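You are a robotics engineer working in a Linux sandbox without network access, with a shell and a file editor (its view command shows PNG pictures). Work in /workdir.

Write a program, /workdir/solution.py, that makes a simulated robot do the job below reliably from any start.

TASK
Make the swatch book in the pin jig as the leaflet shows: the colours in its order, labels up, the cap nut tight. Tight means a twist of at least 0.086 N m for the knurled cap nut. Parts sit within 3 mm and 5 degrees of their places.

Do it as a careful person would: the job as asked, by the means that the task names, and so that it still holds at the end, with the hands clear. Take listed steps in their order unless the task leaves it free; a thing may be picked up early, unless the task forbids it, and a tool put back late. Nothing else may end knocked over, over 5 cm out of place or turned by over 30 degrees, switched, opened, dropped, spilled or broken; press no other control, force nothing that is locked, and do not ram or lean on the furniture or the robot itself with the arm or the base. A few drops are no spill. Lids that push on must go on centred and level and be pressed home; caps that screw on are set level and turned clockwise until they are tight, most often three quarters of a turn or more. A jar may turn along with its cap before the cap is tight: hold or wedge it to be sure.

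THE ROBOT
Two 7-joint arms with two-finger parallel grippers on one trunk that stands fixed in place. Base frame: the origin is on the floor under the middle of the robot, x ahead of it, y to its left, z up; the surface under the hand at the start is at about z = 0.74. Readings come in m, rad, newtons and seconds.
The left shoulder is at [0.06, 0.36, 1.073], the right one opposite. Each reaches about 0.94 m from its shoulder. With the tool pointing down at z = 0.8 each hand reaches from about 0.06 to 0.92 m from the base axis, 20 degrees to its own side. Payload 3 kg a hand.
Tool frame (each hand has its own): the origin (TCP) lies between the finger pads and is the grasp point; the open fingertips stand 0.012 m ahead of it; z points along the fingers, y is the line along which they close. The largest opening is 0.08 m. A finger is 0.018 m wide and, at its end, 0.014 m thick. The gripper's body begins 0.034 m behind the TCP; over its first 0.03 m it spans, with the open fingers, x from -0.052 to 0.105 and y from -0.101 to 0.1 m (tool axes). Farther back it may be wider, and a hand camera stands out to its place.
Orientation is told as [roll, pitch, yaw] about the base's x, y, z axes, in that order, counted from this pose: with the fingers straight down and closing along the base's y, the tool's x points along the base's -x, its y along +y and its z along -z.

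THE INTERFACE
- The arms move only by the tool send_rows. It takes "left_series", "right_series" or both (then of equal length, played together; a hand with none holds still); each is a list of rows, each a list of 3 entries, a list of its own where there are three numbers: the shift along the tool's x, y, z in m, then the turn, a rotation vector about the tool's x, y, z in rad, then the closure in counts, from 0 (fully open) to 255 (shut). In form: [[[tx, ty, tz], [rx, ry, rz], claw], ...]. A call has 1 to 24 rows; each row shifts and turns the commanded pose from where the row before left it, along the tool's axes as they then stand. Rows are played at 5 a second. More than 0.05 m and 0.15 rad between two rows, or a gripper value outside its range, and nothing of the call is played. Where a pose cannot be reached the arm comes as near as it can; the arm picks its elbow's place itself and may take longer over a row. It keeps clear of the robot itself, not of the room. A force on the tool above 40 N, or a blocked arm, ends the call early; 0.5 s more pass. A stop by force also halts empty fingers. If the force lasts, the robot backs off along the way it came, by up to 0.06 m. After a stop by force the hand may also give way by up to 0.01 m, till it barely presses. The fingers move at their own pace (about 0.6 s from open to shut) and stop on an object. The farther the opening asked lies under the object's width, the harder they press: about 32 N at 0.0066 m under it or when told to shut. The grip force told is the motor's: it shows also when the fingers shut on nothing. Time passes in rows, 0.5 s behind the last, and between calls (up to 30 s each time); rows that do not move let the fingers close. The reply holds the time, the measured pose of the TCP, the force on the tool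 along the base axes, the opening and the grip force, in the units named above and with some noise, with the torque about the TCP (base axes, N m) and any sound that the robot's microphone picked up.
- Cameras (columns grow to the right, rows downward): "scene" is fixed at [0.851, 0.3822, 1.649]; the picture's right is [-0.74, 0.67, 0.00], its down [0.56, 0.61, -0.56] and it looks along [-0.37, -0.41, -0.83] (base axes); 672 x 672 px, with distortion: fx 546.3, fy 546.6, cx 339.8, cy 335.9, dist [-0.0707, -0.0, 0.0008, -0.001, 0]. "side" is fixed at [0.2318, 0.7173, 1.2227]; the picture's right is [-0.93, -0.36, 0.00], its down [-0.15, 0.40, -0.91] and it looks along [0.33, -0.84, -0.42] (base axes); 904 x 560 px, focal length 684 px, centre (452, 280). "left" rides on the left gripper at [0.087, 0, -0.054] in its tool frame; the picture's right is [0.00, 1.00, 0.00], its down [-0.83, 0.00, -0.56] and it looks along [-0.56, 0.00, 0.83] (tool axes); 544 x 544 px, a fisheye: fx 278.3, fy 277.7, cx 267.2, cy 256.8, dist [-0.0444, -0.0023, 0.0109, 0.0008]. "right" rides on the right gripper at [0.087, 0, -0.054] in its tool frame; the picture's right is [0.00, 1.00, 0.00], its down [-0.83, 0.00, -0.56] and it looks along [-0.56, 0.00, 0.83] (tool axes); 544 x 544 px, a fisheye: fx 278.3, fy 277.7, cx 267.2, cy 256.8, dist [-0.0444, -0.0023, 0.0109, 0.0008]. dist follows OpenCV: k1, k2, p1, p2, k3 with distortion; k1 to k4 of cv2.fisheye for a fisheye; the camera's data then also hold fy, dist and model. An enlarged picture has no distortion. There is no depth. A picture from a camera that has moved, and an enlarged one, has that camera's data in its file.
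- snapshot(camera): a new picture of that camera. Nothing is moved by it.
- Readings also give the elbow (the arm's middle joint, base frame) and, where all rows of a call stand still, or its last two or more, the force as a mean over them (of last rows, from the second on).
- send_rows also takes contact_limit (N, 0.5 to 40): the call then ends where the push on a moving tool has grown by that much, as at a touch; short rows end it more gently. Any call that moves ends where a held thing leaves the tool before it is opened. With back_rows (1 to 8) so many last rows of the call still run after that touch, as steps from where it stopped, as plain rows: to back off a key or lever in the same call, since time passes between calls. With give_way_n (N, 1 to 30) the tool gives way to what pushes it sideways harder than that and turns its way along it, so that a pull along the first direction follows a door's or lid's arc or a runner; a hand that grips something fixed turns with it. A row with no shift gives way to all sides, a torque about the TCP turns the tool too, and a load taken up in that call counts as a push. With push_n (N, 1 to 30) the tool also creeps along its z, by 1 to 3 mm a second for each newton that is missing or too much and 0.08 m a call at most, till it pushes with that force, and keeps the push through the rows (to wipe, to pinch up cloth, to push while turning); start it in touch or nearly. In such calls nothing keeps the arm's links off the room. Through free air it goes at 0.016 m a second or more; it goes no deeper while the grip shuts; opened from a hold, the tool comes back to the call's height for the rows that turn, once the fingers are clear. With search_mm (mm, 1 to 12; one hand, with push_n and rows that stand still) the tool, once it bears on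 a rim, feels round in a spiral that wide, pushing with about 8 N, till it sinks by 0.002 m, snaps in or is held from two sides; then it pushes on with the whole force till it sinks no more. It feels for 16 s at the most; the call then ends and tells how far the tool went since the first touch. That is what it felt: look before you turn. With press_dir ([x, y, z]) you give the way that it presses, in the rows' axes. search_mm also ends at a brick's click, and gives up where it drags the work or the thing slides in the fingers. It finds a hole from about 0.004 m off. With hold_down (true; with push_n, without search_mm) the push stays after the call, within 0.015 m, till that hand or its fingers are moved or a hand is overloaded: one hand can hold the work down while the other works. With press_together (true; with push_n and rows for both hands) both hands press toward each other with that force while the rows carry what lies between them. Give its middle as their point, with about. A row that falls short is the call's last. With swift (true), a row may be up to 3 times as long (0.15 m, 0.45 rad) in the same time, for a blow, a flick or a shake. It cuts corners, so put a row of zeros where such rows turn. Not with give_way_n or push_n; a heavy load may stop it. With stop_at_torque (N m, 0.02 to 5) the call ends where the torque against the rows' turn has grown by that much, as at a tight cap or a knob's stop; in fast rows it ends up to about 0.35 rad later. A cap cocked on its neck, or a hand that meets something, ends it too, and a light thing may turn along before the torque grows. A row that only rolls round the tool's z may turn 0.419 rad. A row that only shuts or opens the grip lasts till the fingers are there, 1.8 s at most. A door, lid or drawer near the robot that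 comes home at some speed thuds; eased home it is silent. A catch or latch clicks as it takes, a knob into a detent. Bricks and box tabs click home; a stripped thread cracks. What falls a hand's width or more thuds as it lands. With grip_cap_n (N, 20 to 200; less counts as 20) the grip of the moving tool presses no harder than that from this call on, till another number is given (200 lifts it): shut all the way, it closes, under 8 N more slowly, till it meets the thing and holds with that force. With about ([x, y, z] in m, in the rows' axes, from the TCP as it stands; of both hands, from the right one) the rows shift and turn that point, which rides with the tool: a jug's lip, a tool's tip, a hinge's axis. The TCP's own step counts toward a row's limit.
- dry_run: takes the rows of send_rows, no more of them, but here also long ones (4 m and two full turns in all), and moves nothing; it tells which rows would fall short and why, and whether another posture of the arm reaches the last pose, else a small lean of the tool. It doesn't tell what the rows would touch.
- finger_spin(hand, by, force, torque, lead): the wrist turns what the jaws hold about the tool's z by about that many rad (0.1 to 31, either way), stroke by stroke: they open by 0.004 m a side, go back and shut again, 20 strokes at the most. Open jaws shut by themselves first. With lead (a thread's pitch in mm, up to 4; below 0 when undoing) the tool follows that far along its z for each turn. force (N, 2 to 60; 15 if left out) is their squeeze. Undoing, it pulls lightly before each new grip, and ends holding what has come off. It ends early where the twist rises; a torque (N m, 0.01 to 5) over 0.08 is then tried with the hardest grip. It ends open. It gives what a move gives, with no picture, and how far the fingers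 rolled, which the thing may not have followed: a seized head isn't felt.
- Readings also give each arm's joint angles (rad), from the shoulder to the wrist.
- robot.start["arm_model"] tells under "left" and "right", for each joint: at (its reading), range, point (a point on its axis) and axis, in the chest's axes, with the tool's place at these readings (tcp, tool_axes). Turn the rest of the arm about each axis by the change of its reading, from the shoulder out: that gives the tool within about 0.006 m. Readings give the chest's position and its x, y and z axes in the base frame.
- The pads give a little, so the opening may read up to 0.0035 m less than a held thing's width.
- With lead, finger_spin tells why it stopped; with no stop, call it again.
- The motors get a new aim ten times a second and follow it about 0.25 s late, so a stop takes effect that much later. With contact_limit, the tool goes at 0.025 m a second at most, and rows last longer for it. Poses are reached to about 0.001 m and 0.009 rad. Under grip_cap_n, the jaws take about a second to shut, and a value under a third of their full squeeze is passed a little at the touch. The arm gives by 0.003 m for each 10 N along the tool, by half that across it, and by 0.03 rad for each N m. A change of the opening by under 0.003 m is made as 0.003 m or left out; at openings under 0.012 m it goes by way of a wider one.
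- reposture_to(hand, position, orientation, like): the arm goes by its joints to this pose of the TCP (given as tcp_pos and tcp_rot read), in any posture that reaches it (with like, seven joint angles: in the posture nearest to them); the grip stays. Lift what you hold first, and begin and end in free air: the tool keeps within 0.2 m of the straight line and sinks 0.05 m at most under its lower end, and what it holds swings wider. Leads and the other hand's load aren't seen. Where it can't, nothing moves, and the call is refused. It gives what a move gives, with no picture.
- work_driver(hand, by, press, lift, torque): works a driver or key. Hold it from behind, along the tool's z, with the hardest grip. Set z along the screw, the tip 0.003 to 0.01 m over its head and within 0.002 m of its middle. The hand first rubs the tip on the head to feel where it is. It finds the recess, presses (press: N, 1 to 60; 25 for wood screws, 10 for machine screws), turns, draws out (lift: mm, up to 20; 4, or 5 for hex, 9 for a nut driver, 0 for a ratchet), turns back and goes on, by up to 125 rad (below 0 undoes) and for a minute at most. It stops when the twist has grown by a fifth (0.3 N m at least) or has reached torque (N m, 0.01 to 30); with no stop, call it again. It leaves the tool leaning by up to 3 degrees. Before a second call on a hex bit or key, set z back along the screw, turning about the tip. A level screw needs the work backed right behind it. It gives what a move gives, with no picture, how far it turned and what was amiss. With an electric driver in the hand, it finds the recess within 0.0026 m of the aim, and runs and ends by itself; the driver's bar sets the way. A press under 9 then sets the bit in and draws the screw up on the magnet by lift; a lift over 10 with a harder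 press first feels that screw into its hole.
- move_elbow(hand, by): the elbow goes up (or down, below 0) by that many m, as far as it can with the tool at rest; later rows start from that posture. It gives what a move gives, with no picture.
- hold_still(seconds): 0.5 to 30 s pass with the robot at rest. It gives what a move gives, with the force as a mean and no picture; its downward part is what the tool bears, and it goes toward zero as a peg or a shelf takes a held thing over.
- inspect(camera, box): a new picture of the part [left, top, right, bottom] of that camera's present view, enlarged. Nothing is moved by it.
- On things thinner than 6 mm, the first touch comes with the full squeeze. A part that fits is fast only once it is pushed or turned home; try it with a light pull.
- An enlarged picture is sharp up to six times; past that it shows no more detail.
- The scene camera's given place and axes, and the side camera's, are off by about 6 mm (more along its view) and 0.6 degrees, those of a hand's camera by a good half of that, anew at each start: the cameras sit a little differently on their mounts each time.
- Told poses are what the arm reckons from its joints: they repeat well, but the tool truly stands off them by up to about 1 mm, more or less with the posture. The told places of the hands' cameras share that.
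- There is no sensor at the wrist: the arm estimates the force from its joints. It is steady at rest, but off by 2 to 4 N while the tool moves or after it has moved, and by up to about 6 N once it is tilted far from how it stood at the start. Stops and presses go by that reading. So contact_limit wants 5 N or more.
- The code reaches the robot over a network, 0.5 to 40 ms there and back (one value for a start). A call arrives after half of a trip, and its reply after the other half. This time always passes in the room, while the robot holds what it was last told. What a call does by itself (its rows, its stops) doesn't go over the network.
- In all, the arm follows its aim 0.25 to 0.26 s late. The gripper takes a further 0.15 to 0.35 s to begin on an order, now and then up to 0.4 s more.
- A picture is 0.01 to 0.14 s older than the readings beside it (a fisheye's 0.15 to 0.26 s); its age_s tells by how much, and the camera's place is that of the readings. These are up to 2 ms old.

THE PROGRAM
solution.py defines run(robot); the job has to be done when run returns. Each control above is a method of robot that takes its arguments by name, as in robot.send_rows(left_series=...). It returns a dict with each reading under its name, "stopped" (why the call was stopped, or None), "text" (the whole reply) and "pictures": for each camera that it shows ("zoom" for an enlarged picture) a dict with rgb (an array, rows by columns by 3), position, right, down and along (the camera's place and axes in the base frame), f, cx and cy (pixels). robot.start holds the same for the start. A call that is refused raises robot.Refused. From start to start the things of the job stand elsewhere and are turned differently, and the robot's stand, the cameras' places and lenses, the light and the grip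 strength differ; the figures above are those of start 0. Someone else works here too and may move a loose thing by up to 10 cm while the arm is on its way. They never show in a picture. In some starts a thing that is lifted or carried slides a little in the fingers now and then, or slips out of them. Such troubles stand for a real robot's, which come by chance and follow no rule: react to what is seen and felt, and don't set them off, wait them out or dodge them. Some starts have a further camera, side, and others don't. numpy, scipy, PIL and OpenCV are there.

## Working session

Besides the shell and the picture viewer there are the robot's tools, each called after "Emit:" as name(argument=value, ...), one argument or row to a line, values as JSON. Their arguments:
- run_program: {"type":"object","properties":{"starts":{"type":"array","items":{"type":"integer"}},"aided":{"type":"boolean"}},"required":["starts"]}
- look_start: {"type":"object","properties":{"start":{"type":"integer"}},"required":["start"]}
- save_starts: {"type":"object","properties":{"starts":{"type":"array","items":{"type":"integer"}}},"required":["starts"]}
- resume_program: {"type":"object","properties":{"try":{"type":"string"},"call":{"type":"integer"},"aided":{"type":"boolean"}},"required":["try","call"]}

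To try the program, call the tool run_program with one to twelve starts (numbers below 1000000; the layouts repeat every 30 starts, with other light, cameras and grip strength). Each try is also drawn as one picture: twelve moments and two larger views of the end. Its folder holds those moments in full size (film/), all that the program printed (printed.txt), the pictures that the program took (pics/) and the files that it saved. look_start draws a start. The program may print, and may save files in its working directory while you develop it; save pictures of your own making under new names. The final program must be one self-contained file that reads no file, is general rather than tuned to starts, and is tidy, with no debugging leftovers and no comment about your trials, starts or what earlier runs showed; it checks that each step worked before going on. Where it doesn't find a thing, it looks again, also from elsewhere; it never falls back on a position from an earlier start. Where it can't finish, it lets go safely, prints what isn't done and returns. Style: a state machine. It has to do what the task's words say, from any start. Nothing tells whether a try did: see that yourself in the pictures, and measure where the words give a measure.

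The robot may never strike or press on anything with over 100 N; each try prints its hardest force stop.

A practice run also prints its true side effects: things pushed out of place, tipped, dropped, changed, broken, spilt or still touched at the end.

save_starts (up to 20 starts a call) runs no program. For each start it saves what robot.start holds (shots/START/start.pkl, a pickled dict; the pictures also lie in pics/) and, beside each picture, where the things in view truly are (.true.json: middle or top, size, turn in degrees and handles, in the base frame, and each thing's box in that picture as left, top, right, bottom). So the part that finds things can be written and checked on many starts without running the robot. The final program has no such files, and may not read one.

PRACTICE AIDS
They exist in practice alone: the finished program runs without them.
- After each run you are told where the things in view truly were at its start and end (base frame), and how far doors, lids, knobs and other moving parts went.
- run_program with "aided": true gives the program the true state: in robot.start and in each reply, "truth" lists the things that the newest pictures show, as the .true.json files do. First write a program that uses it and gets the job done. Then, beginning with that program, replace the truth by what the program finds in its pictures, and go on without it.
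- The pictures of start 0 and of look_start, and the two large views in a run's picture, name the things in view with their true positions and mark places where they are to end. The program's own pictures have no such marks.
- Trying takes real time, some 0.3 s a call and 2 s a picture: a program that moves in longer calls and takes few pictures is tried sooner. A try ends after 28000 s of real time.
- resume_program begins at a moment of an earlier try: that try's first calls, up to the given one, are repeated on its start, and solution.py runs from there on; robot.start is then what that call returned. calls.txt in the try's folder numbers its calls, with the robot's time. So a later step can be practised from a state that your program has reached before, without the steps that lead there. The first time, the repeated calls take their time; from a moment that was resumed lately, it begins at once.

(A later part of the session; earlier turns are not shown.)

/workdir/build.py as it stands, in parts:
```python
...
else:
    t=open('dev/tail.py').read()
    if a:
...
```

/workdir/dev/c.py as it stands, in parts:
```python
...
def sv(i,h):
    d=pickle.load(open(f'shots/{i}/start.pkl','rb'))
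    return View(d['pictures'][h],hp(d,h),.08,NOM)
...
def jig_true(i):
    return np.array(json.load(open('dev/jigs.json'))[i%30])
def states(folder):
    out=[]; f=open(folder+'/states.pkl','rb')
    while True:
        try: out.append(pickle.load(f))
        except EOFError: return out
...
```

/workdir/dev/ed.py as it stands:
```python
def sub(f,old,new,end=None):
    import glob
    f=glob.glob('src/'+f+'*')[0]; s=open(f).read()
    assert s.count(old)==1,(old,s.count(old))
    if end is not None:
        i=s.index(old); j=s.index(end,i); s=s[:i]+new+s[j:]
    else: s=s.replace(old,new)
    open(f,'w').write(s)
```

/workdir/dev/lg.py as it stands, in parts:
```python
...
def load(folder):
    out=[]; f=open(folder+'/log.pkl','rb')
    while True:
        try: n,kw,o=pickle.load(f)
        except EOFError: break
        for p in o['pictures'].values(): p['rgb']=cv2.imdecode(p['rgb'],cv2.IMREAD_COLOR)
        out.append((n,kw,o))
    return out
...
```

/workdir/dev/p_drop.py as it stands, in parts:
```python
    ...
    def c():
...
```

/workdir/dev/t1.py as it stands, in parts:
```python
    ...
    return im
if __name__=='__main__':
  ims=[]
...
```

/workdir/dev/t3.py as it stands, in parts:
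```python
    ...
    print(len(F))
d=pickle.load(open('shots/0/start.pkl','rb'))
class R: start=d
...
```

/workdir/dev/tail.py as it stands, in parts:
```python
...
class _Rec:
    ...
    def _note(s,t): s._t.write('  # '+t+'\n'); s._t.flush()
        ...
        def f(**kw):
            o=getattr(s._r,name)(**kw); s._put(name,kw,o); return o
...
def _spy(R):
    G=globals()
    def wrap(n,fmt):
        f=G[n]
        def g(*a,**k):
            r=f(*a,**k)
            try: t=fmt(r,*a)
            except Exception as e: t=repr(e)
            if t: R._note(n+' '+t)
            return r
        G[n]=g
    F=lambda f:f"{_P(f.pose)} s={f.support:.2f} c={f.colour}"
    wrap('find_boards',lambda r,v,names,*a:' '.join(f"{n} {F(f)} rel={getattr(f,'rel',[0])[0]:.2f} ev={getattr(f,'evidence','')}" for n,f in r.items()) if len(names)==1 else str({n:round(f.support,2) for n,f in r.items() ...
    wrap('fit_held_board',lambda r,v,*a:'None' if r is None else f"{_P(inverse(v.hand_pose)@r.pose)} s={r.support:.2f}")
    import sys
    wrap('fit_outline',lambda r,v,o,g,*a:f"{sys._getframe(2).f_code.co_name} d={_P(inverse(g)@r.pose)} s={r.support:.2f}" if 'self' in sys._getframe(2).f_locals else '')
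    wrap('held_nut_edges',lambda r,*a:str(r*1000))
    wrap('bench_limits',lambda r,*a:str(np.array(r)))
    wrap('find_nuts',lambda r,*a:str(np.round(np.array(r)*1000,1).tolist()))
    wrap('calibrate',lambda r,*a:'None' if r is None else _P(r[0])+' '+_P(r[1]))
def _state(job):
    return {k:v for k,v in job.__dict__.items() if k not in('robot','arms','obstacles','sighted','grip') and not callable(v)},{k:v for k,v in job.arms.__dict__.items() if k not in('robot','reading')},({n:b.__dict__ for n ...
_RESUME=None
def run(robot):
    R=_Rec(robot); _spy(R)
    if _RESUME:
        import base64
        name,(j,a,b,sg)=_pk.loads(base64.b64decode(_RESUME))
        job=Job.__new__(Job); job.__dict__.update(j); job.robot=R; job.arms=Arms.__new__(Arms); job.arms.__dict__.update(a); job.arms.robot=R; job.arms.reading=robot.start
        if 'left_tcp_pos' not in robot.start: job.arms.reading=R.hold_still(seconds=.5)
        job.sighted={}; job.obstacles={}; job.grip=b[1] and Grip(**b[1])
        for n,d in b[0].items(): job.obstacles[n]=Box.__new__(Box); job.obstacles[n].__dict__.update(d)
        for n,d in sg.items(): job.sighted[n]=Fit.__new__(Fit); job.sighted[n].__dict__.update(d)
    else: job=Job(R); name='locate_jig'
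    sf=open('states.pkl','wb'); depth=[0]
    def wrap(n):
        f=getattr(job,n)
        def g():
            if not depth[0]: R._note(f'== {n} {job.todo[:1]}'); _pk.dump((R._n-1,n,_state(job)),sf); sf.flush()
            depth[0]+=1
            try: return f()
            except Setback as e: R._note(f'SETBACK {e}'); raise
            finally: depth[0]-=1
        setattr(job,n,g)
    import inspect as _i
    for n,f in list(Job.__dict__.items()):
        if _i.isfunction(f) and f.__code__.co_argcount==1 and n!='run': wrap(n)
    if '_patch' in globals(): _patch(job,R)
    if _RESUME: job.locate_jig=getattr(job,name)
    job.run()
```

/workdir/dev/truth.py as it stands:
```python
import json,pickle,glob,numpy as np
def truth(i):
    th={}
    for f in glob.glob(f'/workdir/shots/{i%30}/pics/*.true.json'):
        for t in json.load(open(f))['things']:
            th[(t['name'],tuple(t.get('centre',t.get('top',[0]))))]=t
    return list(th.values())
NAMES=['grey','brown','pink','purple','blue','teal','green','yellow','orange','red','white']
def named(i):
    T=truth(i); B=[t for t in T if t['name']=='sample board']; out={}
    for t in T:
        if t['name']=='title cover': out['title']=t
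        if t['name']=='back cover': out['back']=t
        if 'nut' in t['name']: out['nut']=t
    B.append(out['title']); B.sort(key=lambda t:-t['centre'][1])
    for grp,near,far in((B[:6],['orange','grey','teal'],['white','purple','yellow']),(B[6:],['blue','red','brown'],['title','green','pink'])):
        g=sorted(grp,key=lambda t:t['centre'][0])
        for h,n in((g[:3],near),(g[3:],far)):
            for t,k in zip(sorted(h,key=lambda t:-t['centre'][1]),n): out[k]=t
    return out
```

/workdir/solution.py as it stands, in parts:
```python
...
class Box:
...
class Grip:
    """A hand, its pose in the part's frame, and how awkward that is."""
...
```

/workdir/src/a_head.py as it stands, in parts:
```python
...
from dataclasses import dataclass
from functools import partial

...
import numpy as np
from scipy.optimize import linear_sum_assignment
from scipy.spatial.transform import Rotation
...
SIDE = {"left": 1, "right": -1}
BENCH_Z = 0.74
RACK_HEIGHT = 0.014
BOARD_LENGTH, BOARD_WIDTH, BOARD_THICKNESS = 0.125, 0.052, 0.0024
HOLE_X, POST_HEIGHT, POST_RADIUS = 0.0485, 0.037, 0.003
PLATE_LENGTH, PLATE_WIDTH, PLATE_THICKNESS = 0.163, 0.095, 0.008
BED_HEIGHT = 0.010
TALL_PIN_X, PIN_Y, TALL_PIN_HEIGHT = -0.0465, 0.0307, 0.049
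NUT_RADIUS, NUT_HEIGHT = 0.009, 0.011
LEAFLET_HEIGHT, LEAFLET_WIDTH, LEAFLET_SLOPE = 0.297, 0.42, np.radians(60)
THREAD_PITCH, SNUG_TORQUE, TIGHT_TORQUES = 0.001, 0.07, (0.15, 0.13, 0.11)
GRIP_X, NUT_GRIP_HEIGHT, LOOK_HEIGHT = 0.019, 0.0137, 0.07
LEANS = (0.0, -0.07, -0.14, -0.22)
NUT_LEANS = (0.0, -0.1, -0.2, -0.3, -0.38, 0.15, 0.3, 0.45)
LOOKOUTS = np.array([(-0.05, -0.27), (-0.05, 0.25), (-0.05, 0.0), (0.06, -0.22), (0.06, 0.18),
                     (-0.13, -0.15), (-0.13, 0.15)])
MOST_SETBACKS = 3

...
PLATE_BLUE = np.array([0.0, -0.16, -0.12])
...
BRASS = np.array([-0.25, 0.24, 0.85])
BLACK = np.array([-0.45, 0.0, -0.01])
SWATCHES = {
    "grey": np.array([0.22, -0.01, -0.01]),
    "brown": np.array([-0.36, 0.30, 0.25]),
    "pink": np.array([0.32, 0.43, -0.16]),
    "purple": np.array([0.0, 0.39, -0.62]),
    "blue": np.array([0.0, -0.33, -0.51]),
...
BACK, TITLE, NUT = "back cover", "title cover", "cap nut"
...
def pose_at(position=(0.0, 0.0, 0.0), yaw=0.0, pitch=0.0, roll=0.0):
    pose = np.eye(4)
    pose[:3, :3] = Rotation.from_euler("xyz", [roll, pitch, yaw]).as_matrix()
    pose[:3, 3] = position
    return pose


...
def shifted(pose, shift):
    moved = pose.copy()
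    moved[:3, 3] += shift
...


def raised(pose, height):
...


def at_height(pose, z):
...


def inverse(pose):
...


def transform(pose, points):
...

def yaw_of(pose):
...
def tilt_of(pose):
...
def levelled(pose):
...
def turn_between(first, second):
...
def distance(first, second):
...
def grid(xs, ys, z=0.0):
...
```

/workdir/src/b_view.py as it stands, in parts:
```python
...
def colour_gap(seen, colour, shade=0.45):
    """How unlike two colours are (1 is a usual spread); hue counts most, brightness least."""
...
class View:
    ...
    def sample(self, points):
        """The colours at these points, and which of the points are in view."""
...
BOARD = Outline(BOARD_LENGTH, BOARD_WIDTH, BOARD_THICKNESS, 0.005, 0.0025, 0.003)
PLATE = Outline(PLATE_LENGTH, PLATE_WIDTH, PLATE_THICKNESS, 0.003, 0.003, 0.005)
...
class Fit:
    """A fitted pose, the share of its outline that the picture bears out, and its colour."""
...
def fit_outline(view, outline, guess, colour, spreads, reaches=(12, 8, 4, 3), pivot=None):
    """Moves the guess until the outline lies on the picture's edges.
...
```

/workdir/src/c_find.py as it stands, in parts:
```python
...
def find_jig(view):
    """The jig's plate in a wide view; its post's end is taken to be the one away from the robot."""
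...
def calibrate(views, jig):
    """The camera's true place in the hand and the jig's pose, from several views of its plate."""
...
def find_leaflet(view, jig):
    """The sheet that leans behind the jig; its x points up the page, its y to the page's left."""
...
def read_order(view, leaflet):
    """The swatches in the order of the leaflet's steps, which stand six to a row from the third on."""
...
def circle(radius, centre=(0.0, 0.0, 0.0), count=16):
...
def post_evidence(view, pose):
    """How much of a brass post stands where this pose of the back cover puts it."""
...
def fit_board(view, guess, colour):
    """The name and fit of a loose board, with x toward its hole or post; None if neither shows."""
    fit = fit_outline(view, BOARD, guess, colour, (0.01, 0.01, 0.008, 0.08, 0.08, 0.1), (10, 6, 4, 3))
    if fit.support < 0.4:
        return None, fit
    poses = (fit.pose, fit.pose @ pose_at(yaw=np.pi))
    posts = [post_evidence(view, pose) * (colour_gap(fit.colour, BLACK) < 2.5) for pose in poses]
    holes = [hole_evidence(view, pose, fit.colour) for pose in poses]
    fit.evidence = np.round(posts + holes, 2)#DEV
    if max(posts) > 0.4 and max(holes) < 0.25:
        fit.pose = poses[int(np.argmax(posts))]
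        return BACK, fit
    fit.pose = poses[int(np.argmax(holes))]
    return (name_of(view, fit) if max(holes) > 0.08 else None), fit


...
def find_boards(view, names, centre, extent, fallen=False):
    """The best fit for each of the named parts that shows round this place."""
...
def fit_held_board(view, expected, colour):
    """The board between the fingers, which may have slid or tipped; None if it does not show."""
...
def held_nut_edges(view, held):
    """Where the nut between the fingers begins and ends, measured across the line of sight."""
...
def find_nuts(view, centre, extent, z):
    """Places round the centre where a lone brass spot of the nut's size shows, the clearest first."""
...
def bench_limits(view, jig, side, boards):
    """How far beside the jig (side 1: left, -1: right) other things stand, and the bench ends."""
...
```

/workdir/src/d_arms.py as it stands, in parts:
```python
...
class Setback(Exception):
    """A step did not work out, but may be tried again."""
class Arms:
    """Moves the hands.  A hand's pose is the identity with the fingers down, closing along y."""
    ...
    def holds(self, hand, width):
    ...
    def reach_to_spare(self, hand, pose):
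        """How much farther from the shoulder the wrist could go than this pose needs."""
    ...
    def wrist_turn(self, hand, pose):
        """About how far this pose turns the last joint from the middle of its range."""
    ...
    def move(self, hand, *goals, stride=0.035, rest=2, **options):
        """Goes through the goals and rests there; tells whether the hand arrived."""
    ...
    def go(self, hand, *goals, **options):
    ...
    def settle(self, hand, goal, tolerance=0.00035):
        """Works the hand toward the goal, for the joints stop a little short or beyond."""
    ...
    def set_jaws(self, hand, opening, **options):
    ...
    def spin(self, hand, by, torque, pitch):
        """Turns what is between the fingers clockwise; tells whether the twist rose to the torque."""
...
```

View /workdir/v/a.png

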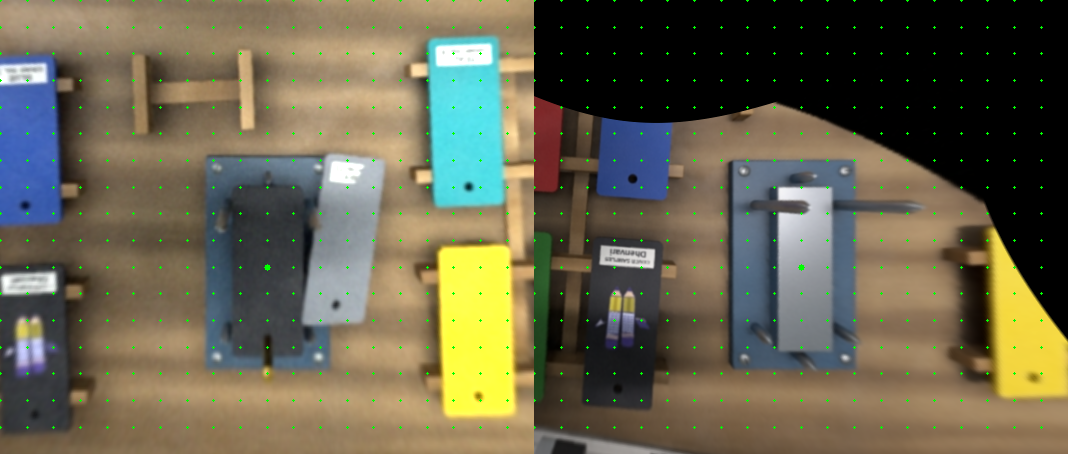

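```bash
cd /workdir && cp -r src src_bak1 && cat > src/e_room.py <<'E'


# ---------------------------------------------------------------- the room

class Boxes:
    """Boxes, each given as a pose and its two ends along each of that pose's axes."""

    def __init__(self, boxes):
        self.poses = np.array([box[0] for box in boxes])
        self.low, self.high = np.sort([box[1:] for box in boxes]).transpose(2, 0, 1)
        self.corners = np.array([transform(pose, list(itertools.product(*ends))) for pose, *ends in boxes])

    def _beyond(self, clouds):
        """For each box, cloud of points and axis: how far the whole cloud lies beyond a face."""
        local = (clouds - self.poses[:, None, None, :3, 3]) @ self.poses[:, None, :3, :3]
        return np.maximum(self.low[:, None] - local.max(axis=2), local.min(axis=2) - self.high[:, None])

    def gap(self, others, pose):
        """The least gap to the other boxes, which are given in the frame of this pose."""
        there = self._beyond(transform(pose, others.corners)).max(axis=2)
        back = others._beyond(transform(inverse(pose), self.corners)).max(axis=2)
        return float(np.maximum(there, back.T).min())

    def nearest(self, points):
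        return float(self._beyond(points[:, None]).max(axis=2).min())

    def height(self, points):
        """The highest top of a level box at each of these places."""
        inside = self._beyond(points[:, None])[..., :2].max(axis=2) < 0.0
        return np.where(inside, self.corners[..., 2].max(axis=1, keepdims=True), BENCH_Z).max(axis=0)


@lru_cache(maxsize=None)
def hand_boxes(closed, opening):
    """The hand's body, camera and wrist, and the room that its fingers close through."""
    spans = [((-0.035, 0.052), (-0.101, 0.101), (0.034, 0.1)),
             ((-0.11, 0.0), (-0.035, 0.035), (0.048, 0.1)),
             ((-0.065, 0.065), (-0.065, 0.065), (0.1, 0.3))]
    spans += [((-0.009, 0.009), (side * closed / 2, side * (opening / 2 + thickness)), heights)
              for side in (-1, 1) for thickness, heights in ((0.014, (-FINGERTIP, 0.005)), (0.028, (0.005, 0.034)))]
    return Boxes([(np.eye(4), *span) for span in spans])


def block(pose, length, width, x=0.0, y=0.0, top=0.0):
    """A box that reaches from this top down into the bench."""
    return pose, (x - length / 2, x + length / 2), (y - width / 2, y + width / 2), (-0.2, top)


def jig_boxes(jig, layers):
    """The jig's pins, and as much of the book as there is."""
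    boxes = [block(jig, BOARD_LENGTH, BOARD_WIDTH, top=BED_HEIGHT + layers * BOARD_THICKNESS)]
    for side in (-1, 1):
        boxes += [block(jig, 0.008, 0.008, -PIN_X, side * PIN_Y, TALL_PIN_HEIGHT),
                  block(jig, 0.008, 0.008, PIN_X, side * PIN_Y, SHORT_PIN_HEIGHT),
                  block(jig, 0.008, 0.008, side * END_PIN_X, 0.0, SHORT_PIN_HEIGHT)]
    if layers:
        boxes.append(block(jig, 0.006, 0.006, HOLE_X, 0.0, BED_HEIGHT + BOARD_THICKNESS + POST_HEIGHT))
    return boxes


class Room:
    """What is round a part: tall things, things that must not be touched, and ledges that fingertips may rest on."""

    UNDERSIDE = grid(np.linspace(-0.061, 0.061, 26), np.linspace(-0.025, 0.025, 11), -BOARD_THICKNESS).reshape(-1, 3)

    def __init__(self, tall, things, ledges):
        ledges = [block(pose_at((0.0, 0.0, BENCH_Z)), 4.0, 4.0), *ledges]
        self.ground = Boxes([*things, *ledges])
        self.obstacles = Boxes([*tall, *things, *((raised(pose, -0.005), *ends) for pose, *ends in ledges)])

    def clearance(self, pose, closed, opening):
        """The least gap round a hand; only its fingers may go lower than the racks."""
        hand = hand_boxes(closed, opening)
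        return min(transform(pose, hand.corners[:3])[..., 2].min() - RACK_TOP, self.obstacles.gap(hand, pose))

    def resting(self, pose):
        """How a board comes to lie that is let down at this place."""
        level = at_height(levelled(pose), 0.0)
        heights = self.ground.height(transform(level, self.UNDERSIDE))
        places = np.c_[self.UNDERSIDE[:, :2], np.ones(len(heights))]
        along, across, z = linprog((0.0, 0.0, 1.0), -places, -heights, bounds=(None, None)).x
        return level @ pose_at((0.0, 0.0, z + BOARD_THICKNESS), 0.0, -np.arctan(along), np.arctan(across))

    def stops(self, pose):
        """Whether a board in this pose has run into something."""
        points = transform(pose, self.UNDERSIDE)
        return np.max(self.ground.height(points) - points[:, 2]) > 0.002


# ---------------------------------------------------------------- planning

@dataclass
class Plan:
    """A hand, its pose in the part's frame, its opening, how awkward that is, and the way to drag, if any."""
    hand: str
    pose: np.ndarray
    opening: float
    cost: float
    drag: np.ndarray = None


class Planner:
    """Finds ways to take hold of one part."""

    def __init__(self, arms, jig, room, part, seat):
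        self.arms, self.jig, self.room, self.part, self.seat = arms, jig, room, part, seat

    def can_reach(self, hand, pose):
        across = SIDE[hand] * (self.jig[1, 3] - pose[1, 3])
        return (across < 0.1 and self.arms.reach_to_spare(hand, pose) > 0.005
                and abs(self.arms.wrist_turn(hand, pose)) < 2.72)

    def leaning_to_reach(self, hand, pose):
        poses = [pose @ pose_at(pitch=lean) for lean in LEANS]
        return next((pose for pose in poses if self.arms.reach_to_spare(hand, pose) > 0.012), poses[-1])

    def inward(self, pose):
        """The nearest pose over the free middle of the bench."""
        reach = pose[:2, 3] - self.jig[:2, 3]
        return shifted(pose, (*(np.clip(reach, (-0.3, -0.25), (0.05, 0.25)) - reach), 0.0))

    def holding(self, hand, held, place):
        """The hand's pose that has the part at this place; the round nut may face any way."""
        if self.part != NUT:
            return place @ inverse(held)
        poses = [place @ pose_at(yaw=yaw_of(held) + turn) @ inverse(held) for turn in (0.0, np.pi / 2)]
        return next((pose for pose in poses if self.can_reach(hand, pose)), poses[0])

    def tightness(self, hand, pose, closed, opening):
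        """The cost of going out and down to this pose, infinite where the room or the reach does not do."""
        room = self.room.clearance(pose, closed, opening)
        least = -0.003 if self.part in (BACK, NUT) else 0.0015
        above = raised(pose, LOOK_HEIGHT)
        if room < least or not (self.can_reach(hand, pose) and self.can_reach(hand, above)):
            return np.inf
        for stop in (above, (above + self.inward(above)) / 2):
            room = min(room, self.room.clearance(stop, closed, opening))
        spare = self.arms.reach_to_spare(hand, pose)
        return np.inf if room < least else 500.0 * max(0.0, 0.005 - room) + 100.0 * max(0.0, 0.014 - spare)

    def fits_jig(self, hand, held):
        """Whether the part can be put in as it is held, with the fingers clear of the pins."""
        pose = self.holding(hand, held, self.seat)
        along = transform(inverse(self.jig) @ pose, (0.0, 0.0, -FINGERTIP / 2))[0]
        return self.can_reach(hand, pose) and (self.part in (BACK, NUT) or abs(along) < 0.026 and tilt_of(pose) < 0.4)

    def grip(self, pose, may_regrip):
        """The least awkward grip on the part where it lies, or None."""
        width, best = grip_width(self.part), None
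        side = np.clip((pose[1, 3] - self.jig[1, 3] - 0.03) / 0.1, -1.0, 1.0)
        plans = [Plan(hand, way, width + JAW_MARGIN, cost + 0.3 * (1.0 - side * SIDE[hand]))
                 for hand in HANDS for way, cost in grips_on(self.part)]
        for plan in sorted(plans, key=lambda plan: plan.cost):
            bound = best.cost if best else np.inf
            if plan.cost >= bound:
                break
            plan.cost += self.tightness(plan.hand, pose @ plan.pose, width, plan.opening)
            if plan.cost < bound and not self.fits_jig(plan.hand, inverse(plan.pose)):
                plan.cost += 1.0 if may_regrip else np.inf
            if plan.cost < bound:
                best = plan
        return best

    def drag(self, pose, may_regrip):
        """The shortest drag that brings a board to where it is easy to grip, or None."""
        best = None
        for step in sorted(circle(0.008, count=8) @ levelled(pose)[:3, :3].T,
                           key=lambda step: step[1] * (pose[1, 3] - self.jig[1, 3])):
            if tilt_of(pose) > 0.4 and step @ pose[:3, 2] < 0.002:
                continue
            place, costs = self.room.resting(pose), [6.0, 6.0]
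            for count in range(1, 15):
                place = shifted(place, step)
                off_bench = step[0] < -0.004 and place[0, 3] < self.jig[0, 3] + BENCH_FRONT + BOARD_LENGTH / 2
                if off_bench or self.room.stops(place) or best and 0.25 * count > best.cost:
                    break
                place = self.room.resting(place)
                grip = self.grip(place, may_regrip)
                costs.append(min(grip.cost, 5.0) if grip else 6.0)
                plan = self.press(pose, place) if max(costs[-2:]) < 6.0 else None
                if plan:
                    plan.cost += 0.25 * count + np.mean(costs[-3:])
                    best = min(best or plan, plan, key=lambda plan: plan.cost)
        return best

    def press(self, start, end):
        """How the fingertips can stand on a board all the way from one pose to another, or None."""
        opening = 0.05 if max(tilt_of(start), tilt_of(end)) < 0.03 else 0.016
        plans = []
        for hand, turn, lean, y in itertools.product(HANDS, (-np.pi / 2, np.pi / 2), (0.0, -0.2, 0.3, 0.5),
                                                     (0.0, -0.008, 0.008)):
            poses = [pose_at(transform(pose, (0.0, y, 0.0)), yaw_of(start) + turn, lean)
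                     @ pose_at((0.0, 0.0, FINGERTIP + 0.003 + 0.01 * abs(lean))) for pose in (start, end)]
            cost = 3.0 * abs(lean) + 20.0 * abs(y) + 0.1 * abs(self.arms.wrist_turn(hand, poses[0]))
            cost += max(self.tightness(hand, pose, opening, opening) for pose in poses)
            plans.append(Plan(hand, inverse(start) @ poses[0], opening, cost, (end - start)[:3, 3] * (1, 1, 0)))
        return min((plan for plan in plans if plan.cost < np.inf), key=lambda plan: plan.cost, default=None)


def grip_width(part):
    return {BACK: 2 * POST_RADIUS, NUT: 2 * NUT_RADIUS}.get(part, BOARD_WIDTH)


@lru_cache(maxsize=None)
def grips_on(part):
    """Hand poses and their costs: round the nut, on the back cover's post, or across a board's long edges."""
    if part == NUT:
        return [(pose_at((0.0, 0.0, 0.005 + 0.008 * abs(lean)), turn, lean) @ pose_at((0.0, 0.0, 0.0085)),
                 0.1 * abs(turn) + 3.0 * abs(lean))
                for turn in np.radians(np.arange(-180, 180, 15)) for lean in NUT_LEANS]
    if part == BACK:
        return [(pose_at((HOLE_X, 0.0, 0.03), turn, lean) @ pose_at((-0.002, 0.0, 0.0)),
                 0.5 * abs(turn) + 3.0 * abs(lean))
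                for turn in np.radians(np.arange(-90, 91, 15)) for lean in LEANS]
    return [(pose_at((x, 0.0, z), pitch=lean), 15.0 * abs(GRIP_X - x) + 100.0 * (z - 0.005) + 3.0 * abs(lean))
            for x in (GRIP_X, 0.0, -GRIP_X, 0.035, -0.035, 0.052, -0.052)
            for z in (0.005, 0.007) for lean in (*LEANS, 0.1, 0.2)]
E
cat > src/f_job.py <<'E'


# ---------------------------------------------------------------- the job

class Job:
    """The state machine: each state is a method that returns the next state."""

    def __init__(self, robot):
        self.robot = robot
        self.arms = Arms(robot)
        self.todo = [BACK, *SWATCHES, TITLE, NUT]
        self.layers = 0
        self.jigs = {}          # the jig's pose as each hand reckons it
        self.tall = {}          # boxes round the things that stand near the work
        self.sighted = {}       # the latest fit of each loose part
        self.rack_places = {}
        self.felt = []          # boxes where the fingertips met something unseen
        self.hand = "right"
        self.parked = set()
        self.plan = None
        self.held = None        # the part's pose in the hand
        self.nut_edges = None
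        self.origin = None      # where the part may be put down for a new grip
        self.setbacks = 0
        self.looks = 0

    def run(self):
        state = self.locate_jig
        while state is not None:
            try:
                state = state()
            except (Setback, self.robot.Refused) as trouble:
                print(f"{self.part}: {trouble}")
                self.setbacks += 1
                state = self.recover if self.setbacks <= MOST_SETBACKS else self.finish

    # ------------------------------------------------------------ what is known

    @property
    def part(self):
        return self.todo[0] if self.todo else NUT

    @property
    def jig(self):
        return self.jigs[self.hand]

    @property
    def seat(self):
        """Where the part is to end; the nut's frame lies in its lower face."""
        if self.part == NUT:
            return self.jig @ pose_at((HOLE_X, 0.0, BED_HEIGHT + self.layers * BOARD_THICKNESS))
        return raised(self.jig, BED_HEIGHT + (self.layers + 1) * BOARD_THICKNESS)

    @property
    def thread_left(self):
        """How far the post stands out of the book."""
        return POST_HEIGHT - (self.layers - 1) * BOARD_THICKNESS

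    @property
    def has_part(self):
        return self.arms.holds(self.hand, grip_width(self.part))

    @property
    def planner(self):
        boards = [block(levelled(fit.pose), BOARD_LENGTH, BOARD_WIDTH)
                  for name, fit in self.sighted.items() if name != self.part]
        rails = [block(place, RAIL_WIDTH, RACK_PITCH, side * RAIL_X, top=-BOARD_THICKNESS)
                 for place in self.rack_places.values() for side in (-1, 1)]
        room = Room(self.tall.values(), [*boards, *jig_boxes(self.jig, self.layers)],
                    [block(self.jig, PLATE_LENGTH, PLATE_WIDTH), *rails, *self.felt])
        return Planner(self.arms, self.jig, room, self.part, self.seat)

    def is_seated(self, fit, height=0.005):
        ends = np.array([(-HOLE_X, 0.0, 0.0), (HOLE_X, 0.0, 0.0)])
        miss = np.abs(transform(inverse(self.seat) @ fit.pose, ends) - ends).max(axis=0)
        return fit.support > 0.55 and miss[:2].max() < 0.0028 and miss[2] < height

    # ------------------------------------------------------------ moving

    def route(self, hand, goal):
        """Waypoints up, over the free middle of the bench, where the hand turns, and down."""
        start, over_pins = self.arms.aim[hand], self.jig[2, 3] + TALL_PIN_HEIGHT + FINGERTIP
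        if np.linalg.norm(turn_between(start, goal)) < 0.2 and np.linalg.norm((goal - start)[:2, 3]) < 0.03:
            if min(start[2, 3], goal[2, 3]) > over_pins:
                return [goal]
        depth = 0.035 if self.held is None else 0.007 - self.held[2, 3]
        ends = [at_height(pose, max(pose[2, 3], over_pins + depth)) for pose in (start, goal)]
        return [ends[0], *map(self.planner.inward, ends), ends[1], goal]

    def park(self, hand):
        if hand not in self.parked:
            x, y, z = self.jigs[hand][:3, 3]
            goal = pose_at((min(x - 0.08, 0.45), y + SIDE[hand] * 0.31, z + 0.26))
            self.arms.go(hand, *self.route(hand, goal), stride=0.045, rest=0)
            self.parked.add(hand)

    def travel(self, hand, goal, **options):
        """Takes this hand to the goal, once the other is out of the way."""
        self.park("right" if hand == "left" else "left")
        self.parked.discard(hand)
        self.hand = hand
        self.arms.go(hand, *self.route(hand, goal), **options)

    def rise(self, height):
        self.arms.go(self.hand, raised(self.arms.aim[self.hand], height), stride=0.008, rest=0)

    def let_go(self):
        self.arms.set_jaws(self.hand, grip_width(self.part) + JAW_MARGIN)
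        self.held = None
        self.rise(0.02)

    # ------------------------------------------------------------ looking

    def sight(self, view, parts, centre, extent):
        """Notes where the parts lie that show round the centre; tells whether the next one does."""
        if self.part == NUT:
            found = {NUT: Fit(pose, 1.0, BRASS) for pose in self.nut_poses(view, centre, extent)[:1]}
        else:
            found = find_boards(view, parts, centre, extent)
            if self.setbacks and (self.part not in found or found[self.part].support < 0.8):
                fallen = find_boards(view, [self.part], centre, extent, fallen=True)
                found.update({name: fit for name, fit in fallen.items() if fit.support > 0.8})
        for name, fit in found.items():
            if name == self.part or name not in self.sighted or fit.support > 0.8:
                self.sighted[name] = fit
            if name != BACK and fit.support > 0.8 and abs(fit.pose[2, 3] - RACK_TOP) < 0.006:
                self.rack_places.setdefault(name, at_height(levelled(fit.pose), RACK_TOP))
        return self.part in found

    def nut_poses(self, view, centre, extent):
        """Where the nut may lie: on the bench or, once it has been carried, on the book or the jig."""
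        room, poses = self.planner.room, []
        for z in (BENCH_Z,) if self.origin is None else (self.seat[2, 3], self.jig[2, 3], BENCH_Z):
            for place in find_nuts(view, centre, extent, z + NUT_HEIGHT / 2):
                hidden = room.obstacles.nearest(np.linspace(place + (0.0, 0.0, 0.007), view.pose[:3, 3], 80)) < 0.001
                if not hidden and room.ground.height(place[None])[0] > z - 0.001:
                    poses.append(pose_at((*place[:2], z)))
        return poses

    def survey(self, place):
        """Looks down on the bench from high over a place beside the jig."""
        hand = "left" if place[1] > 0 else "right"
        self.travel(hand, self.planner.leaning_to_reach(hand, pose_at(self.jigs[hand][:3, 3] + (*place, 0.22))))
        view = self.arms.view(hand)
        self.sight(view, self.todo[:-1], view.hand_pose[:2, 3], 0.28)
        return view

    def look_at_jig(self, hand):
        self.travel(hand, self.planner.leaning_to_reach(hand, self.jigs[hand] @ pose_at((GRIP_X, 0.0, 0.095))))
        view = self.arms.view(hand)
        fit = fit_outline(view, PLATE, self.jig, PLATE_BLUE, (0.003, 0.003, 0.001, 0.001, 0.001, 0.02), (8, 4, 3))
        if fit.support > 0.6:
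            self.jigs[hand] = at_height(levelled(fit.pose), self.jig[2, 3])
        return view

    def see_held(self):
        """Finds anew how the board lies in the hand; tells how far it has shifted."""
        if not self.has_part:
            raise Setback("it slipped out of the fingers")
        view = self.arms.view(self.hand)
        fit = fit_held_board(view, self.held, self.sighted[self.part].colour)
        if fit is None:
            raise Setback("it does not show between the fingers")
        before, self.held = self.held, inverse(view.hand_pose) @ fit.pose
        return np.linalg.norm(transform(self.held, BOARD.points) - transform(before, BOARD.points), axis=1).max()

    def nut_height(self):
        """How far over the title cover the nut sits on the post; None if it is not on it."""
        view = self.look_at_jig(self.hand)
        camera, home = view.pose[:3, 3], transform(self.seat, (0.0, 0.0, NUT_HEIGHT / 2))
        for place in find_nuts(view, home, 0.04, home[2]):
            at_post = camera + (place - camera) * (home - camera)[0] / (place - camera)[0] - home
            self.robot._note(f"at_post {at_post * 1000}")#DEV
            if abs(at_post[1]) < 0.003 and -0.004 < at_post[2] < self.thread_left + 0.004:
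                return at_post[2]
        return None

    # ------------------------------------------------------------ states: getting to know the bench

    def locate_jig(self):
        for hand, shift in itertools.product(HANDS, ((0, 0, 0), (0.08, 0, 0.03), (-0.12, 0, 0), (0.04, 0, -0.03))):
            self.arms.go(hand, shifted(self.arms.aim[hand], shift))
            fit = find_jig(self.arms.view(hand))
            if fit is not None:
                self.jigs = dict.fromkeys(HANDS, at_height(levelled(fit.pose), BENCH_Z + PLATE_THICKNESS))
                return self.calibrate_cameras
        raise Setback("the jig was not found")

    def calibrate_cameras(self):
        for hand in HANDS:
            side, views = SIDE[hand], []
            for yaw in (0.9 * side, -1.3 * side, 0.0):
                self.travel(hand, self.jigs[hand] @ pose_at((0.0, 0.0, 0.1 + 0.01 * self.setbacks), yaw, -0.1))
                views.append(self.arms.view(hand))
            result = calibrate(views, self.jig)
            if result is None:
                raise Setback(f"the {hand} camera's views of the jig do not agree")
            self.arms.mount[hand], self.jigs[hand] = result
            self.arms.balance[hand] = np.mean([view.balance for view in views], axis=0)
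            self.look_at_jig(hand)
            standing, end = bench_limits(self.survey((-0.05, 0.25 * side)), self.jig, side, self.sighted.values())
            outward = pose_at((*self.jig[:2, 3], BENCH_Z), np.pi / 2 * side)
            self.tall[hand, "things"] = outward, (min(standing - 0.005, 1.0), 2.0), (-1.0, 1.0), (0.0, 1.0)
            self.tall[hand, "beyond"] = outward, (end, 2.0), (-1.0, 1.0), (0.22, 1.0)
        return self.read_leaflet

    def read_leaflet(self):
        for x, y in ((0.05, -0.03), (0.02, 0.05), (0.08, -0.1)):
            self.travel("right", pose_at(self.jig[:3, 3] + (x, y, 0.34), pitch=-0.35))
            view = self.arms.view("right")
            leaflet = find_leaflet(view, self.jig)
            order = read_order(view, leaflet) if leaflet else None
            if order:
                self.tall["leaflet"] = block(leaflet.pose, LEAFLET_HEIGHT + 0.06, LEAFLET_WIDTH + 0.01, top=0.002)
                self.todo = [BACK, *order, TITLE, NUT]
                return self.next_part
        raise Setback("the leaflet could not be read")

    # ------------------------------------------------------------ states: fetching a part

    def next_part(self):
        self.setbacks = self.looks = 0
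        self.origin, self.felt = None, []
        return self.approach if self.part in self.sighted else self.search

    def search(self):
        last = self.sighted.pop(self.part, None)
        near = LOOKOUTS[0] if last is None else last.pose[:2, 3] - self.jig[:2, 3]
        for place in sorted(LOOKOUTS, key=lambda place: np.linalg.norm(place - near)):
            self.survey(place)
            if self.part in self.sighted:
                return self.approach
        raise Setback("it was not found")

    def make_plan(self):
        """Plans a grip on the part, or else a drag to where it can be gripped."""
        planner, fit = self.planner, self.sighted[self.part]
        is_board = self.part not in (BACK, NUT)
        resting = planner.room.resting(fit.pose) if is_board else levelled(fit.pose)
        if distance(resting, fit.pose) < 0.004 and tilt_of(inverse(resting) @ fit.pose) < 0.04:
            fit.pose = resting
        self.plan = planner.grip(fit.pose, self.origin is not None)
        if self.plan is None and is_board:
            self.plan = planner.drag(fit.pose, self.origin is not None)
        self.robot._note(f"plan {_P(inverse(self.jig) @ fit.pose)} " + (f"{self.plan.hand} {_P(self.plan.pose)} {self.plan.cost:.1f} {self.plan.drag}" if self.plan else "NONE"))#DEV

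    def approach(self):
        """Looks at the part from close above, until it lies where the hand expects it."""
        self.looks += 1
        if self.looks > MOST_LOOKS:
            raise Setback("it could not be brought within a grip")
        if self.part != NUT and self.is_seated(self.sighted[self.part], height=POST_HEIGHT):
            if transform(inverse(self.seat) @ self.sighted[self.part].pose, (HOLE_X, 0.0, 0.0))[2] < self.thread_left:
                return self.check_board
        self.make_plan()
        before = self.sighted[self.part].pose
        if self.plan is None:
            hand = "left" if before[1, 3] > self.jig[1, 3] else "right"
            self.travel(hand, self.planner.inward(pose_at((*before[:2, 3], self.jig[2, 3] + 0.1))))
        else:
            self.arms.jaws[self.plan.hand] = self.plan.opening
            self.travel(self.plan.hand, raised(before @ self.plan.pose, LOOK_HEIGHT))
        if not self.sight(self.arms.view(self.hand), [self.part], before[:2, 3], 0.18):
            return self.search
        if distance(before, self.sighted[self.part].pose) > 0.012:
            return self.approach
        self.make_plan()
        if self.plan is None:
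            raise Setback("there is no room to grip it")
        if self.plan.hand != self.hand:
            return self.approach
        return self.pick if self.plan.drag is None else self.drag

    def reach_down(self):
        """Lowers the hand to its planned pose, the last of the way by feel; tells how far short it stopped."""
        hand, arms = self.hand, self.arms
        goal = self.sighted[self.part].pose @ self.plan.pose
        arms.jaws[hand] = self.plan.opening
        near = raised(goal, 0.05 if self.setbacks else 0.022)
        arms.go(hand, *self.route(hand, raised(goal, LOOK_HEIGHT)), near, stride=0.02, rest=1)
        arms.move(hand, goal, stride=0.003, rest=1, contact_limit=7)
        return distance(arms.pose(hand), goal)

    def drag(self):
        """Draws a board along with the fingertips pressed on it."""
        hand, arms, fit = self.hand, self.arms, self.sighted[self.part]
        self.reach_down()
        push = {"push_n": 7, "press_dir": (-arms.aim[hand][2, :3] * arms.TO_TOOL).tolist()}
        arms.move(hand, rest=6, **push)
        arms.move(hand, shifted(arms.aim[hand], self.plan.drag), stride=0.005, **push)
        self.rise(0.03)
        fit.pose = self.planner.room.resting(shifted(fit.pose, self.plan.drag))
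        return self.approach

    def pick(self):
        hand, arms, pose = self.hand, self.arms, self.sighted[self.part].pose
        if self.reach_down() < (0.004 if self.part == NUT else 0.008):
            arms.set_jaws(hand, grip_width(self.part) - 0.006, grip_cap_n=30 if self.part in (BACK, NUT) else 20)
        if not self.has_part:
            under_fingers = at_height(levelled(arms.pose(hand)), pose[2, 3] + 0.008)
            self.felt += [block(under_fingers, 0.01, 0.006, y=side * (self.plan.opening / 2 + 0.007))
                          for side in (-1, 1)]
            raise Setback("the fingers did not get hold of it")
        self.held = inverse(arms.pose(hand)) @ pose
        if self.part == NUT:
            self.held[1, 3] = 0.0
            self.nut_edges = held_nut_edges(arms.view(hand), self.held)
            self.origin = self.seat @ pose_at((-0.03, 0.0, 0.0))
        elif self.origin is None:
            self.origin = pose
        self.rise(0.02)
        return self.carry

    def carry(self):
        if not self.planner.fits_jig(self.hand, self.held):
            return self.put_down
        return self.place_nut if self.part == NUT else self.align

    # ------------------------------------------------------------ states: laying a board in

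    def with_part_at(self, place):
        return self.planner.holding(self.hand, self.held, place)

    def align(self):
        self.travel(self.hand, self.with_part_at(raised(self.jig, TALL_PIN_HEIGHT + 0.0145)), stride=0.03)
        self.see_held()
        return self.lower if self.planner.fits_jig(self.hand, self.held) else self.put_down

    def lower(self):
        hand, arms = self.hand, self.arms
        over = self.with_part_at(raised(self.jig, TALL_PIN_HEIGHT + BOARD_THICKNESS + 0.003))
        arms.go(hand, over, stride=0.005, rest=1)
        arms.settle(hand, over)
        arms.move(hand, raised(arms.aim[hand], -0.009), stride=0.002, contact_limit=8)
        if self.see_held() > 0.004 or arms.pose(hand)[2, 3] > over[2, 3] - 0.006:
            raise Setback("it caught on the post or a pin")
        arms.move(hand, self.with_part_at(raised(self.seat, 0.0015)), stride=0.003, rest=1, contact_limit=8)
        self.let_go()
        return self.check_board

    def check_board(self):
        for presses_left in (2, 1, 0):
            view = self.look_at_jig(self.hand)
            fits = [fit_outline(view, BOARD, self.seat @ pose_at((0.0, 0.0, 0.06 * slope), pitch=-slope),
                                self.sighted[self.part].colour, (0.003, 0.003, 0.003, 0.03, 0.03, 0.03))
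                    for slope in (0.0, 0.1, 0.2)]
            fit = self.sighted[self.part] = max(fits, key=lambda fit: round(fit.support, 1))
            self.robot._note(f"check {_P(inverse(self.seat) @ fit.pose)} {fit.support:.2f}")#DEV
            if self.is_seated(fit):
                break
            if not presses_left or not self.is_seated(fit, height=POST_HEIGHT):
                raise Setback("it does not lie flat in the jig")
            self.press_down(fit.pose)
        self.sighted.pop(self.todo.pop(0))
        self.layers += 1
        return self.next_part

    def press_down(self, pose):
        """Frees a board that has jammed on the post, with a fingertip at each side of it."""
        hand, arms = self.hand, self.arms
        fingertips = self.planner.leaning_to_reach(hand, self.seat @ pose_at((HOLE_X, 0.0, FINGERTIP)))
        arms.jaws[hand] = 0.016
        self.travel(hand, at_height(fingertips, transform(pose, (HOLE_X, 0.0, FINGERTIP + 0.008))[2]))
        arms.move(hand, fingertips, stride=0.002, contact_limit=10)
        self.rise(0.02)

    # ------------------------------------------------------------ states: the cap nut

    def place_nut(self):
        """Sets the nut on the post's tip and lets go, so that it settles level on the thread."""
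        hand, arms = self.hand, self.arms
        on_post = self.with_part_at(raised(self.seat, self.thread_left))
        self.travel(hand, raised(on_post, 0.012))
        if not self.has_part:
            raise Setback("it slipped out of the fingers")
        if np.abs(held_nut_edges(arms.view(hand), self.held) - self.nut_edges).max() > 0.0007 + 0.0002 * self.looks:
            return self.put_down
        arms.go(hand, raised(on_post, 0.003), stride=0.004, rest=1)
        arms.settle(hand, raised(on_post, 0.003))
        arms.move(hand, raised(arms.aim[hand], -0.0075), stride=0.001, contact_limit=7)
        self.let_go()
        return self.screw_down

    def screw_down(self):
        hand, arms = self.hand, self.arms
        height = self.nut_height()
        if height is None:
            raise Setback("it is not on the post")
        self.travel(hand, raised(self.seat, 0.04))
        arms.go(hand, raised(self.seat, np.clip(height - 0.002, 0.0, self.thread_left) + NUT_GRIP_HEIGHT),
                stride=0.005, grip_cap_n=200)
        if not any(arms.spin(hand, 15.0, SNUG_TORQUE, THREAD_PITCH) for _ in range(4)):
            raise Setback("it does not come down on the title cover")
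        return self.tighten

    def tighten(self):
        """Twists the nut until the wrist feels the torque; a weak grip slips, and has to do with less."""
        hand, arms = self.hand, self.arms
        round_nut = raised(self.seat, NUT_GRIP_HEIGHT) @ pose_at(yaw=1.2)
        for torque in TIGHT_TORQUES:
            arms.go(hand, round_nut, stride=0.005)
            arms.settle(hand, round_nut)
            if arms.spin(hand, 2.5, torque, 0.0):
                return self.check_nut
        raise Setback("it does not get tight")

    def check_nut(self):
        self.rise(0.02)
        height = self.nut_height()
        if height is None or height > 0.0048:
            raise Setback("it is not screwed home")
        self.todo.pop(0)
        return self.finish

    def finish(self):
        """Leaves with the hands empty and clear, whether the book is done or not."""
        steps = [self.put_down if self.has_part else self.let_go] if self.held is not None else []
        for step in [*steps, *(partial(self.park, hand) for hand in self.jigs)]:
            with suppress(Setback, self.robot.Refused):
                step()
        print("Not done: " + ", ".join(self.todo) if self.todo else "The swatch book is done.")

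    # ------------------------------------------------------------ states: setbacks

    def recover(self):
        self.looks = 0
        if "leaflet" not in self.tall:
            return self.locate_jig
        if self.held is not None:
            if self.has_part:
                return self.carry if self.setbacks % 2 else self.put_down
            self.sighted[self.part].pose = self.arms.pose(self.hand) @ self.held
        self.let_go()
        return self.screw_down if self.part == NUT and self.nut_height() is not None else self.search

    def put_down(self):
        """Lays the part on a free place, to take it anew."""
        hand, planner, width = self.hand, self.planner, grip_width(self.part)
        places = [self.origin]
        if self.part not in (BACK, NUT):
            places += [place for name, place in self.rack_places.items() if name not in self.todo]
        place = min(places, key=lambda place: distance(place, self.arms.pose(hand)) + planner.tightness(
            hand, raised(self.with_part_at(place), 0.005), width, width + JAW_MARGIN))
        self.travel(hand, raised(self.with_part_at(place), 0.02))
        self.arms.move(hand, self.with_part_at(place), stride=0.002, rest=1, contact_limit=7)
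        self.let_go()
        self.sighted[self.part].pose = place
        return self.approach


def run(robot):
    Job(robot).run()
E
python - <<'E'
import sys; sys.path.insert(0,'dev')
from ed import sub
sub('a','from functools import partial','from functools import lru_cache, partial')
sub('a','import linear_sum_assignment','import linear_sum_assignment, linprog')
sub('a','BENCH_Z = 0.74\nRACK_HEIGHT = 0.014\n','BENCH_Z, BENCH_FRONT = 0.74, -0.22\nRACK_HEIGHT, RACK_PITCH, RAIL_X, RAIL_WIDTH = 0.014, 0.082, 0.04, 0.011\n')
sub('a','HOLE_X, POST_HEIGHT,','RACK_TOP = BENCH_Z + RACK_HEIGHT + BOARD_THICKNESS\nHOLE_X, POST_HEIGHT,')
sub('a','TALL_PIN_X, PIN_Y, TALL_PIN_HEIGHT = -0.0465, 0.0307, 0.049','PIN_X, PIN_Y, END_PIN_X, TALL_PIN_HEIGHT, SHORT_PIN_HEIGHT = 0.0465, 0.0307, 0.067, 0.049, 0.015')
sub('a','GRIP_X, NUT','FINGERTIP, JAW_MARGIN = 0.012, 0.014\nGRIP_X, NUT')
sub('a','MOST_SETBACKS = 3','MOST_SETBACKS, MOST_LOOKS = 3, 8')
sub('c','''    posts = [post_evidence(view, pose) * (colour_gap(fit.colour, BLACK) < 2.5) for pose in poses]
''','''    face, seen = view.sample(transform(fit.pose, grid(np.linspace(-0.03, 0.03, 13), np.linspace(-0.015, 0.015, 7))))
    plain_black = colour_gap(fit.colour, BLACK) < 2.5 and np.mean(seen & (colour_gap(face, fit.colour) > 2.5)) < 0.2
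    posts = [post_evidence(view, pose) * plain_black for pose in poses]
''')
s=open('dev/tail.py').read()
i=s.index('def _state'); j=s.index('_RESUME=None')
s=s[:i]+'''def _state(job):
    return {k:v for k,v in job.__dict__.items() if k not in('robot','arms','sighted','plan') and not callable(v)},{k:v for k,v in job.arms.__dict__.items() if k not in('robot','reading')},job.plan and job.plan.__dict__,{n:f.__dict__ for n,f in job.sighted.items()}
'''+s[j:]
s=s.replace("job.obstacles={}; job.grip=b[1] and Grip(**b[1])","job.plan=b and Plan(**b)").replace("        for n,d in b[0].items(): job.obstacles[n]=Box.__new__(Box); job.obstacles[n].__dict__.update(d)\n","")
s=s.replace("""    wrap('fit_outline',lambda r,v,o,g,*a:f"{sys._getframe(2).f_code.co_name} d={_P(inverse(g)@r.pose)} s={r.support:.2f}" if 'self' in sys._getframe(2).f_locals else '')""","""    wrap('fit_outline',lambda r,v,o,g,*a:f"jig d={_P(inverse(g)@r.pose)} s={r.support:.2f}" if sys._getframe(2).f_code.co_name=='look_at_jig' else '')""")
s=s.replace("except Setback as e: R._note(f'SETBACK {e}'); raise","except Setback as e:\n                if depth[0]==1: R._note(f'SETBACK {e}')\n                raise")
open('dev/tail.py','w').write(s)
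E
cat > dev/t5.py <<'E'
from c import *
import c
def _P(p): return f"{np.round(p[:3,3]*1000).astype(int).tolist()}{np.round(np.degrees(Rotation.from_matrix(p[:3,:3]).as_euler('xyz'))).astype(int).tolist()}".replace(' ','')
c._P=_P
def mkjob(i):
    class R: start=pickle.load(open(f'shots/{i}/start.pkl','rb')); _note=staticmethod(lambda t:0)
    j=Job(R); J=pose_at((*jig_true(i),.748)); j.jigs=dict.fromkeys(HANDS,J)
    j.tall['l']=(pose_at((*J[:2,3],.74),np.pi/2),(.393,2),(-1,1),(0,1)); j.tall['r']=(pose_at((*J[:2,3],.74),-np.pi/2),(.448,2),(-1,1),(.22,1))
    F=[f for f in(find_leaflet(sv(i,h),J) for h in HANDS) if f]
    if F: f=max(F,key=lambda f:f.support); j.tall['leaflet']=block(f.pose, LEAFLET_HEIGHT + 0.06, LEAFLET_WIDTH + 0.01, top=0.002)
    for n in j.todo[:-1]:
        j.sighted[n]=Fit(tpose(i,n),1,None)
        if n!=BACK: j.rack_places[n]=tpose(i,n)
    return j
def tpose(i,n):
    t=named(i)[{NUT:'nut'}.get(n,n.split()[0])]
    return pose_at([*t['centre'][:2],{BACK:.7588,NUT:.74}.get(n,.7564)],0 if n==NUT else np.radians(t['yaw']+90))
def fromrun(run,idx):
    st=[x for x in states('runs/'+run) if x[0]<=idx][-1][2]
    class R: start=pickle.load(open(f'shots/0/start.pkl','rb')); _note=staticmethod(print)
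    j=Job(R); j.__dict__.update(st[0]); j.arms.__dict__.update(st[1]); j.sighted={n:Fit(d['pose'],d['support'],d['colour']) for n,d in st[3].items()}
    return j
if __name__=='__main__':
  for i in range(30):
    j=mkjob(i); s='' if 'leaflet' in j.tall else 'NOLEAF '; t=time.time()
    while j.todo:
        j.sighted[j.part]=Fit(tpose(i,j.part),1,None); j.make_plan(); g=j.plan; n=j.part[:3]
        if g is None: s+=f'{n}:NONE '
        else:
            e=Rotation.from_matrix(g.pose[:3,:3]).as_euler('xyz',degrees=True).round().astype(int)
            if g.drag is not None: s+=f"{n}>{g.drag[0]*1000:.0f},{g.drag[1]*1000:.0f}"+(f"p{e[1]}y{e[2]} " if (e[1],e[2])!=(0,90) else ' ')
            elif g.cost>1: s+=f"{n}:{g.hand[0]}x{g.pose[0,3]*1000:.0f}p{e[1]}y{e[2]}c{g.cost:.1f} "
        j.sighted.pop(j.todo.pop(0)); j.layers+=1
    print(i,s,f'{time.time()-t:.0f}s')
E
python dev/t5.py
```

```text
0 ora>42,-37 whi>2,-56  13s
1 ora>-18,-16p17y-90  6s
2 ora>2,-40p17y-90 whi>1,-40p17y-90  13s
3 ora>1,-40p17y-90 whi>0,-40p17y-90  11s
4 ora>-0,-24 whi>-1,-24  6s
5 ora>4,-24p17y-90 whi>7,-48p29y-90  14s
6 ora>-6,-64p-11y90 whi>-5,-48  9s
7 blu:rx-19p-8y0c1.2 ora>2,-64p29y-90 whi>1,-64p-11y90  15s
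8 ora>3,-56p29y-90 whi>2,-64  10s
9 ora>-2,-48p29y-90 whi>-2,-40 cap:rx-0p-17y90c1.1  11s
10 ora>-2,-24  2s
11  0s
12 ora>2,-48p29y-90 whi>40,-40  10s
13 ora>5,-40p17y-90 whi>5,-56 cap:rx-4p26y-165c1.8  9s
14 ora>52,-60p-11y90 whi>-5,-56 cap:rx0p17y-90c1.1  16s
15 ora>-5,-56p-11y90 whi>-6,-48  13s
16 yel:lx-19p-13y0c1.6  0s
17 ora>-3,-40 whi>-3,-24 cap:rx-0p-17y-90c1.1  8s
18 ora>39,-51 whi>-32,-24  11s
19 ora>58,-56p-11y90 whi>-1,-64  15s
20 ora>3,-40p17y-90 whi>3,-48  10s
21 blu:rx0p-13y0c1.1 ora>-10,-55 whi>-5,-24  12s
22 tea:lx0p-13y0c1.2 whi>5,-32p17y-90 cap:rx-0p-6y-90c1.1  8s
23 ora>0,-40 whi>-1,-40  9s
24 ora>2,-48p29y-90 whi>1,-48  13s
25 whi>2,-32p17y-90  6s
26 cap:rx-0p-17y-90c1.1  0s
27 whi:lx19p0y0c1.1  0s
28 ora>2,-56p29y-90 whi>0,-56p29y-90  18s
29  0s
```

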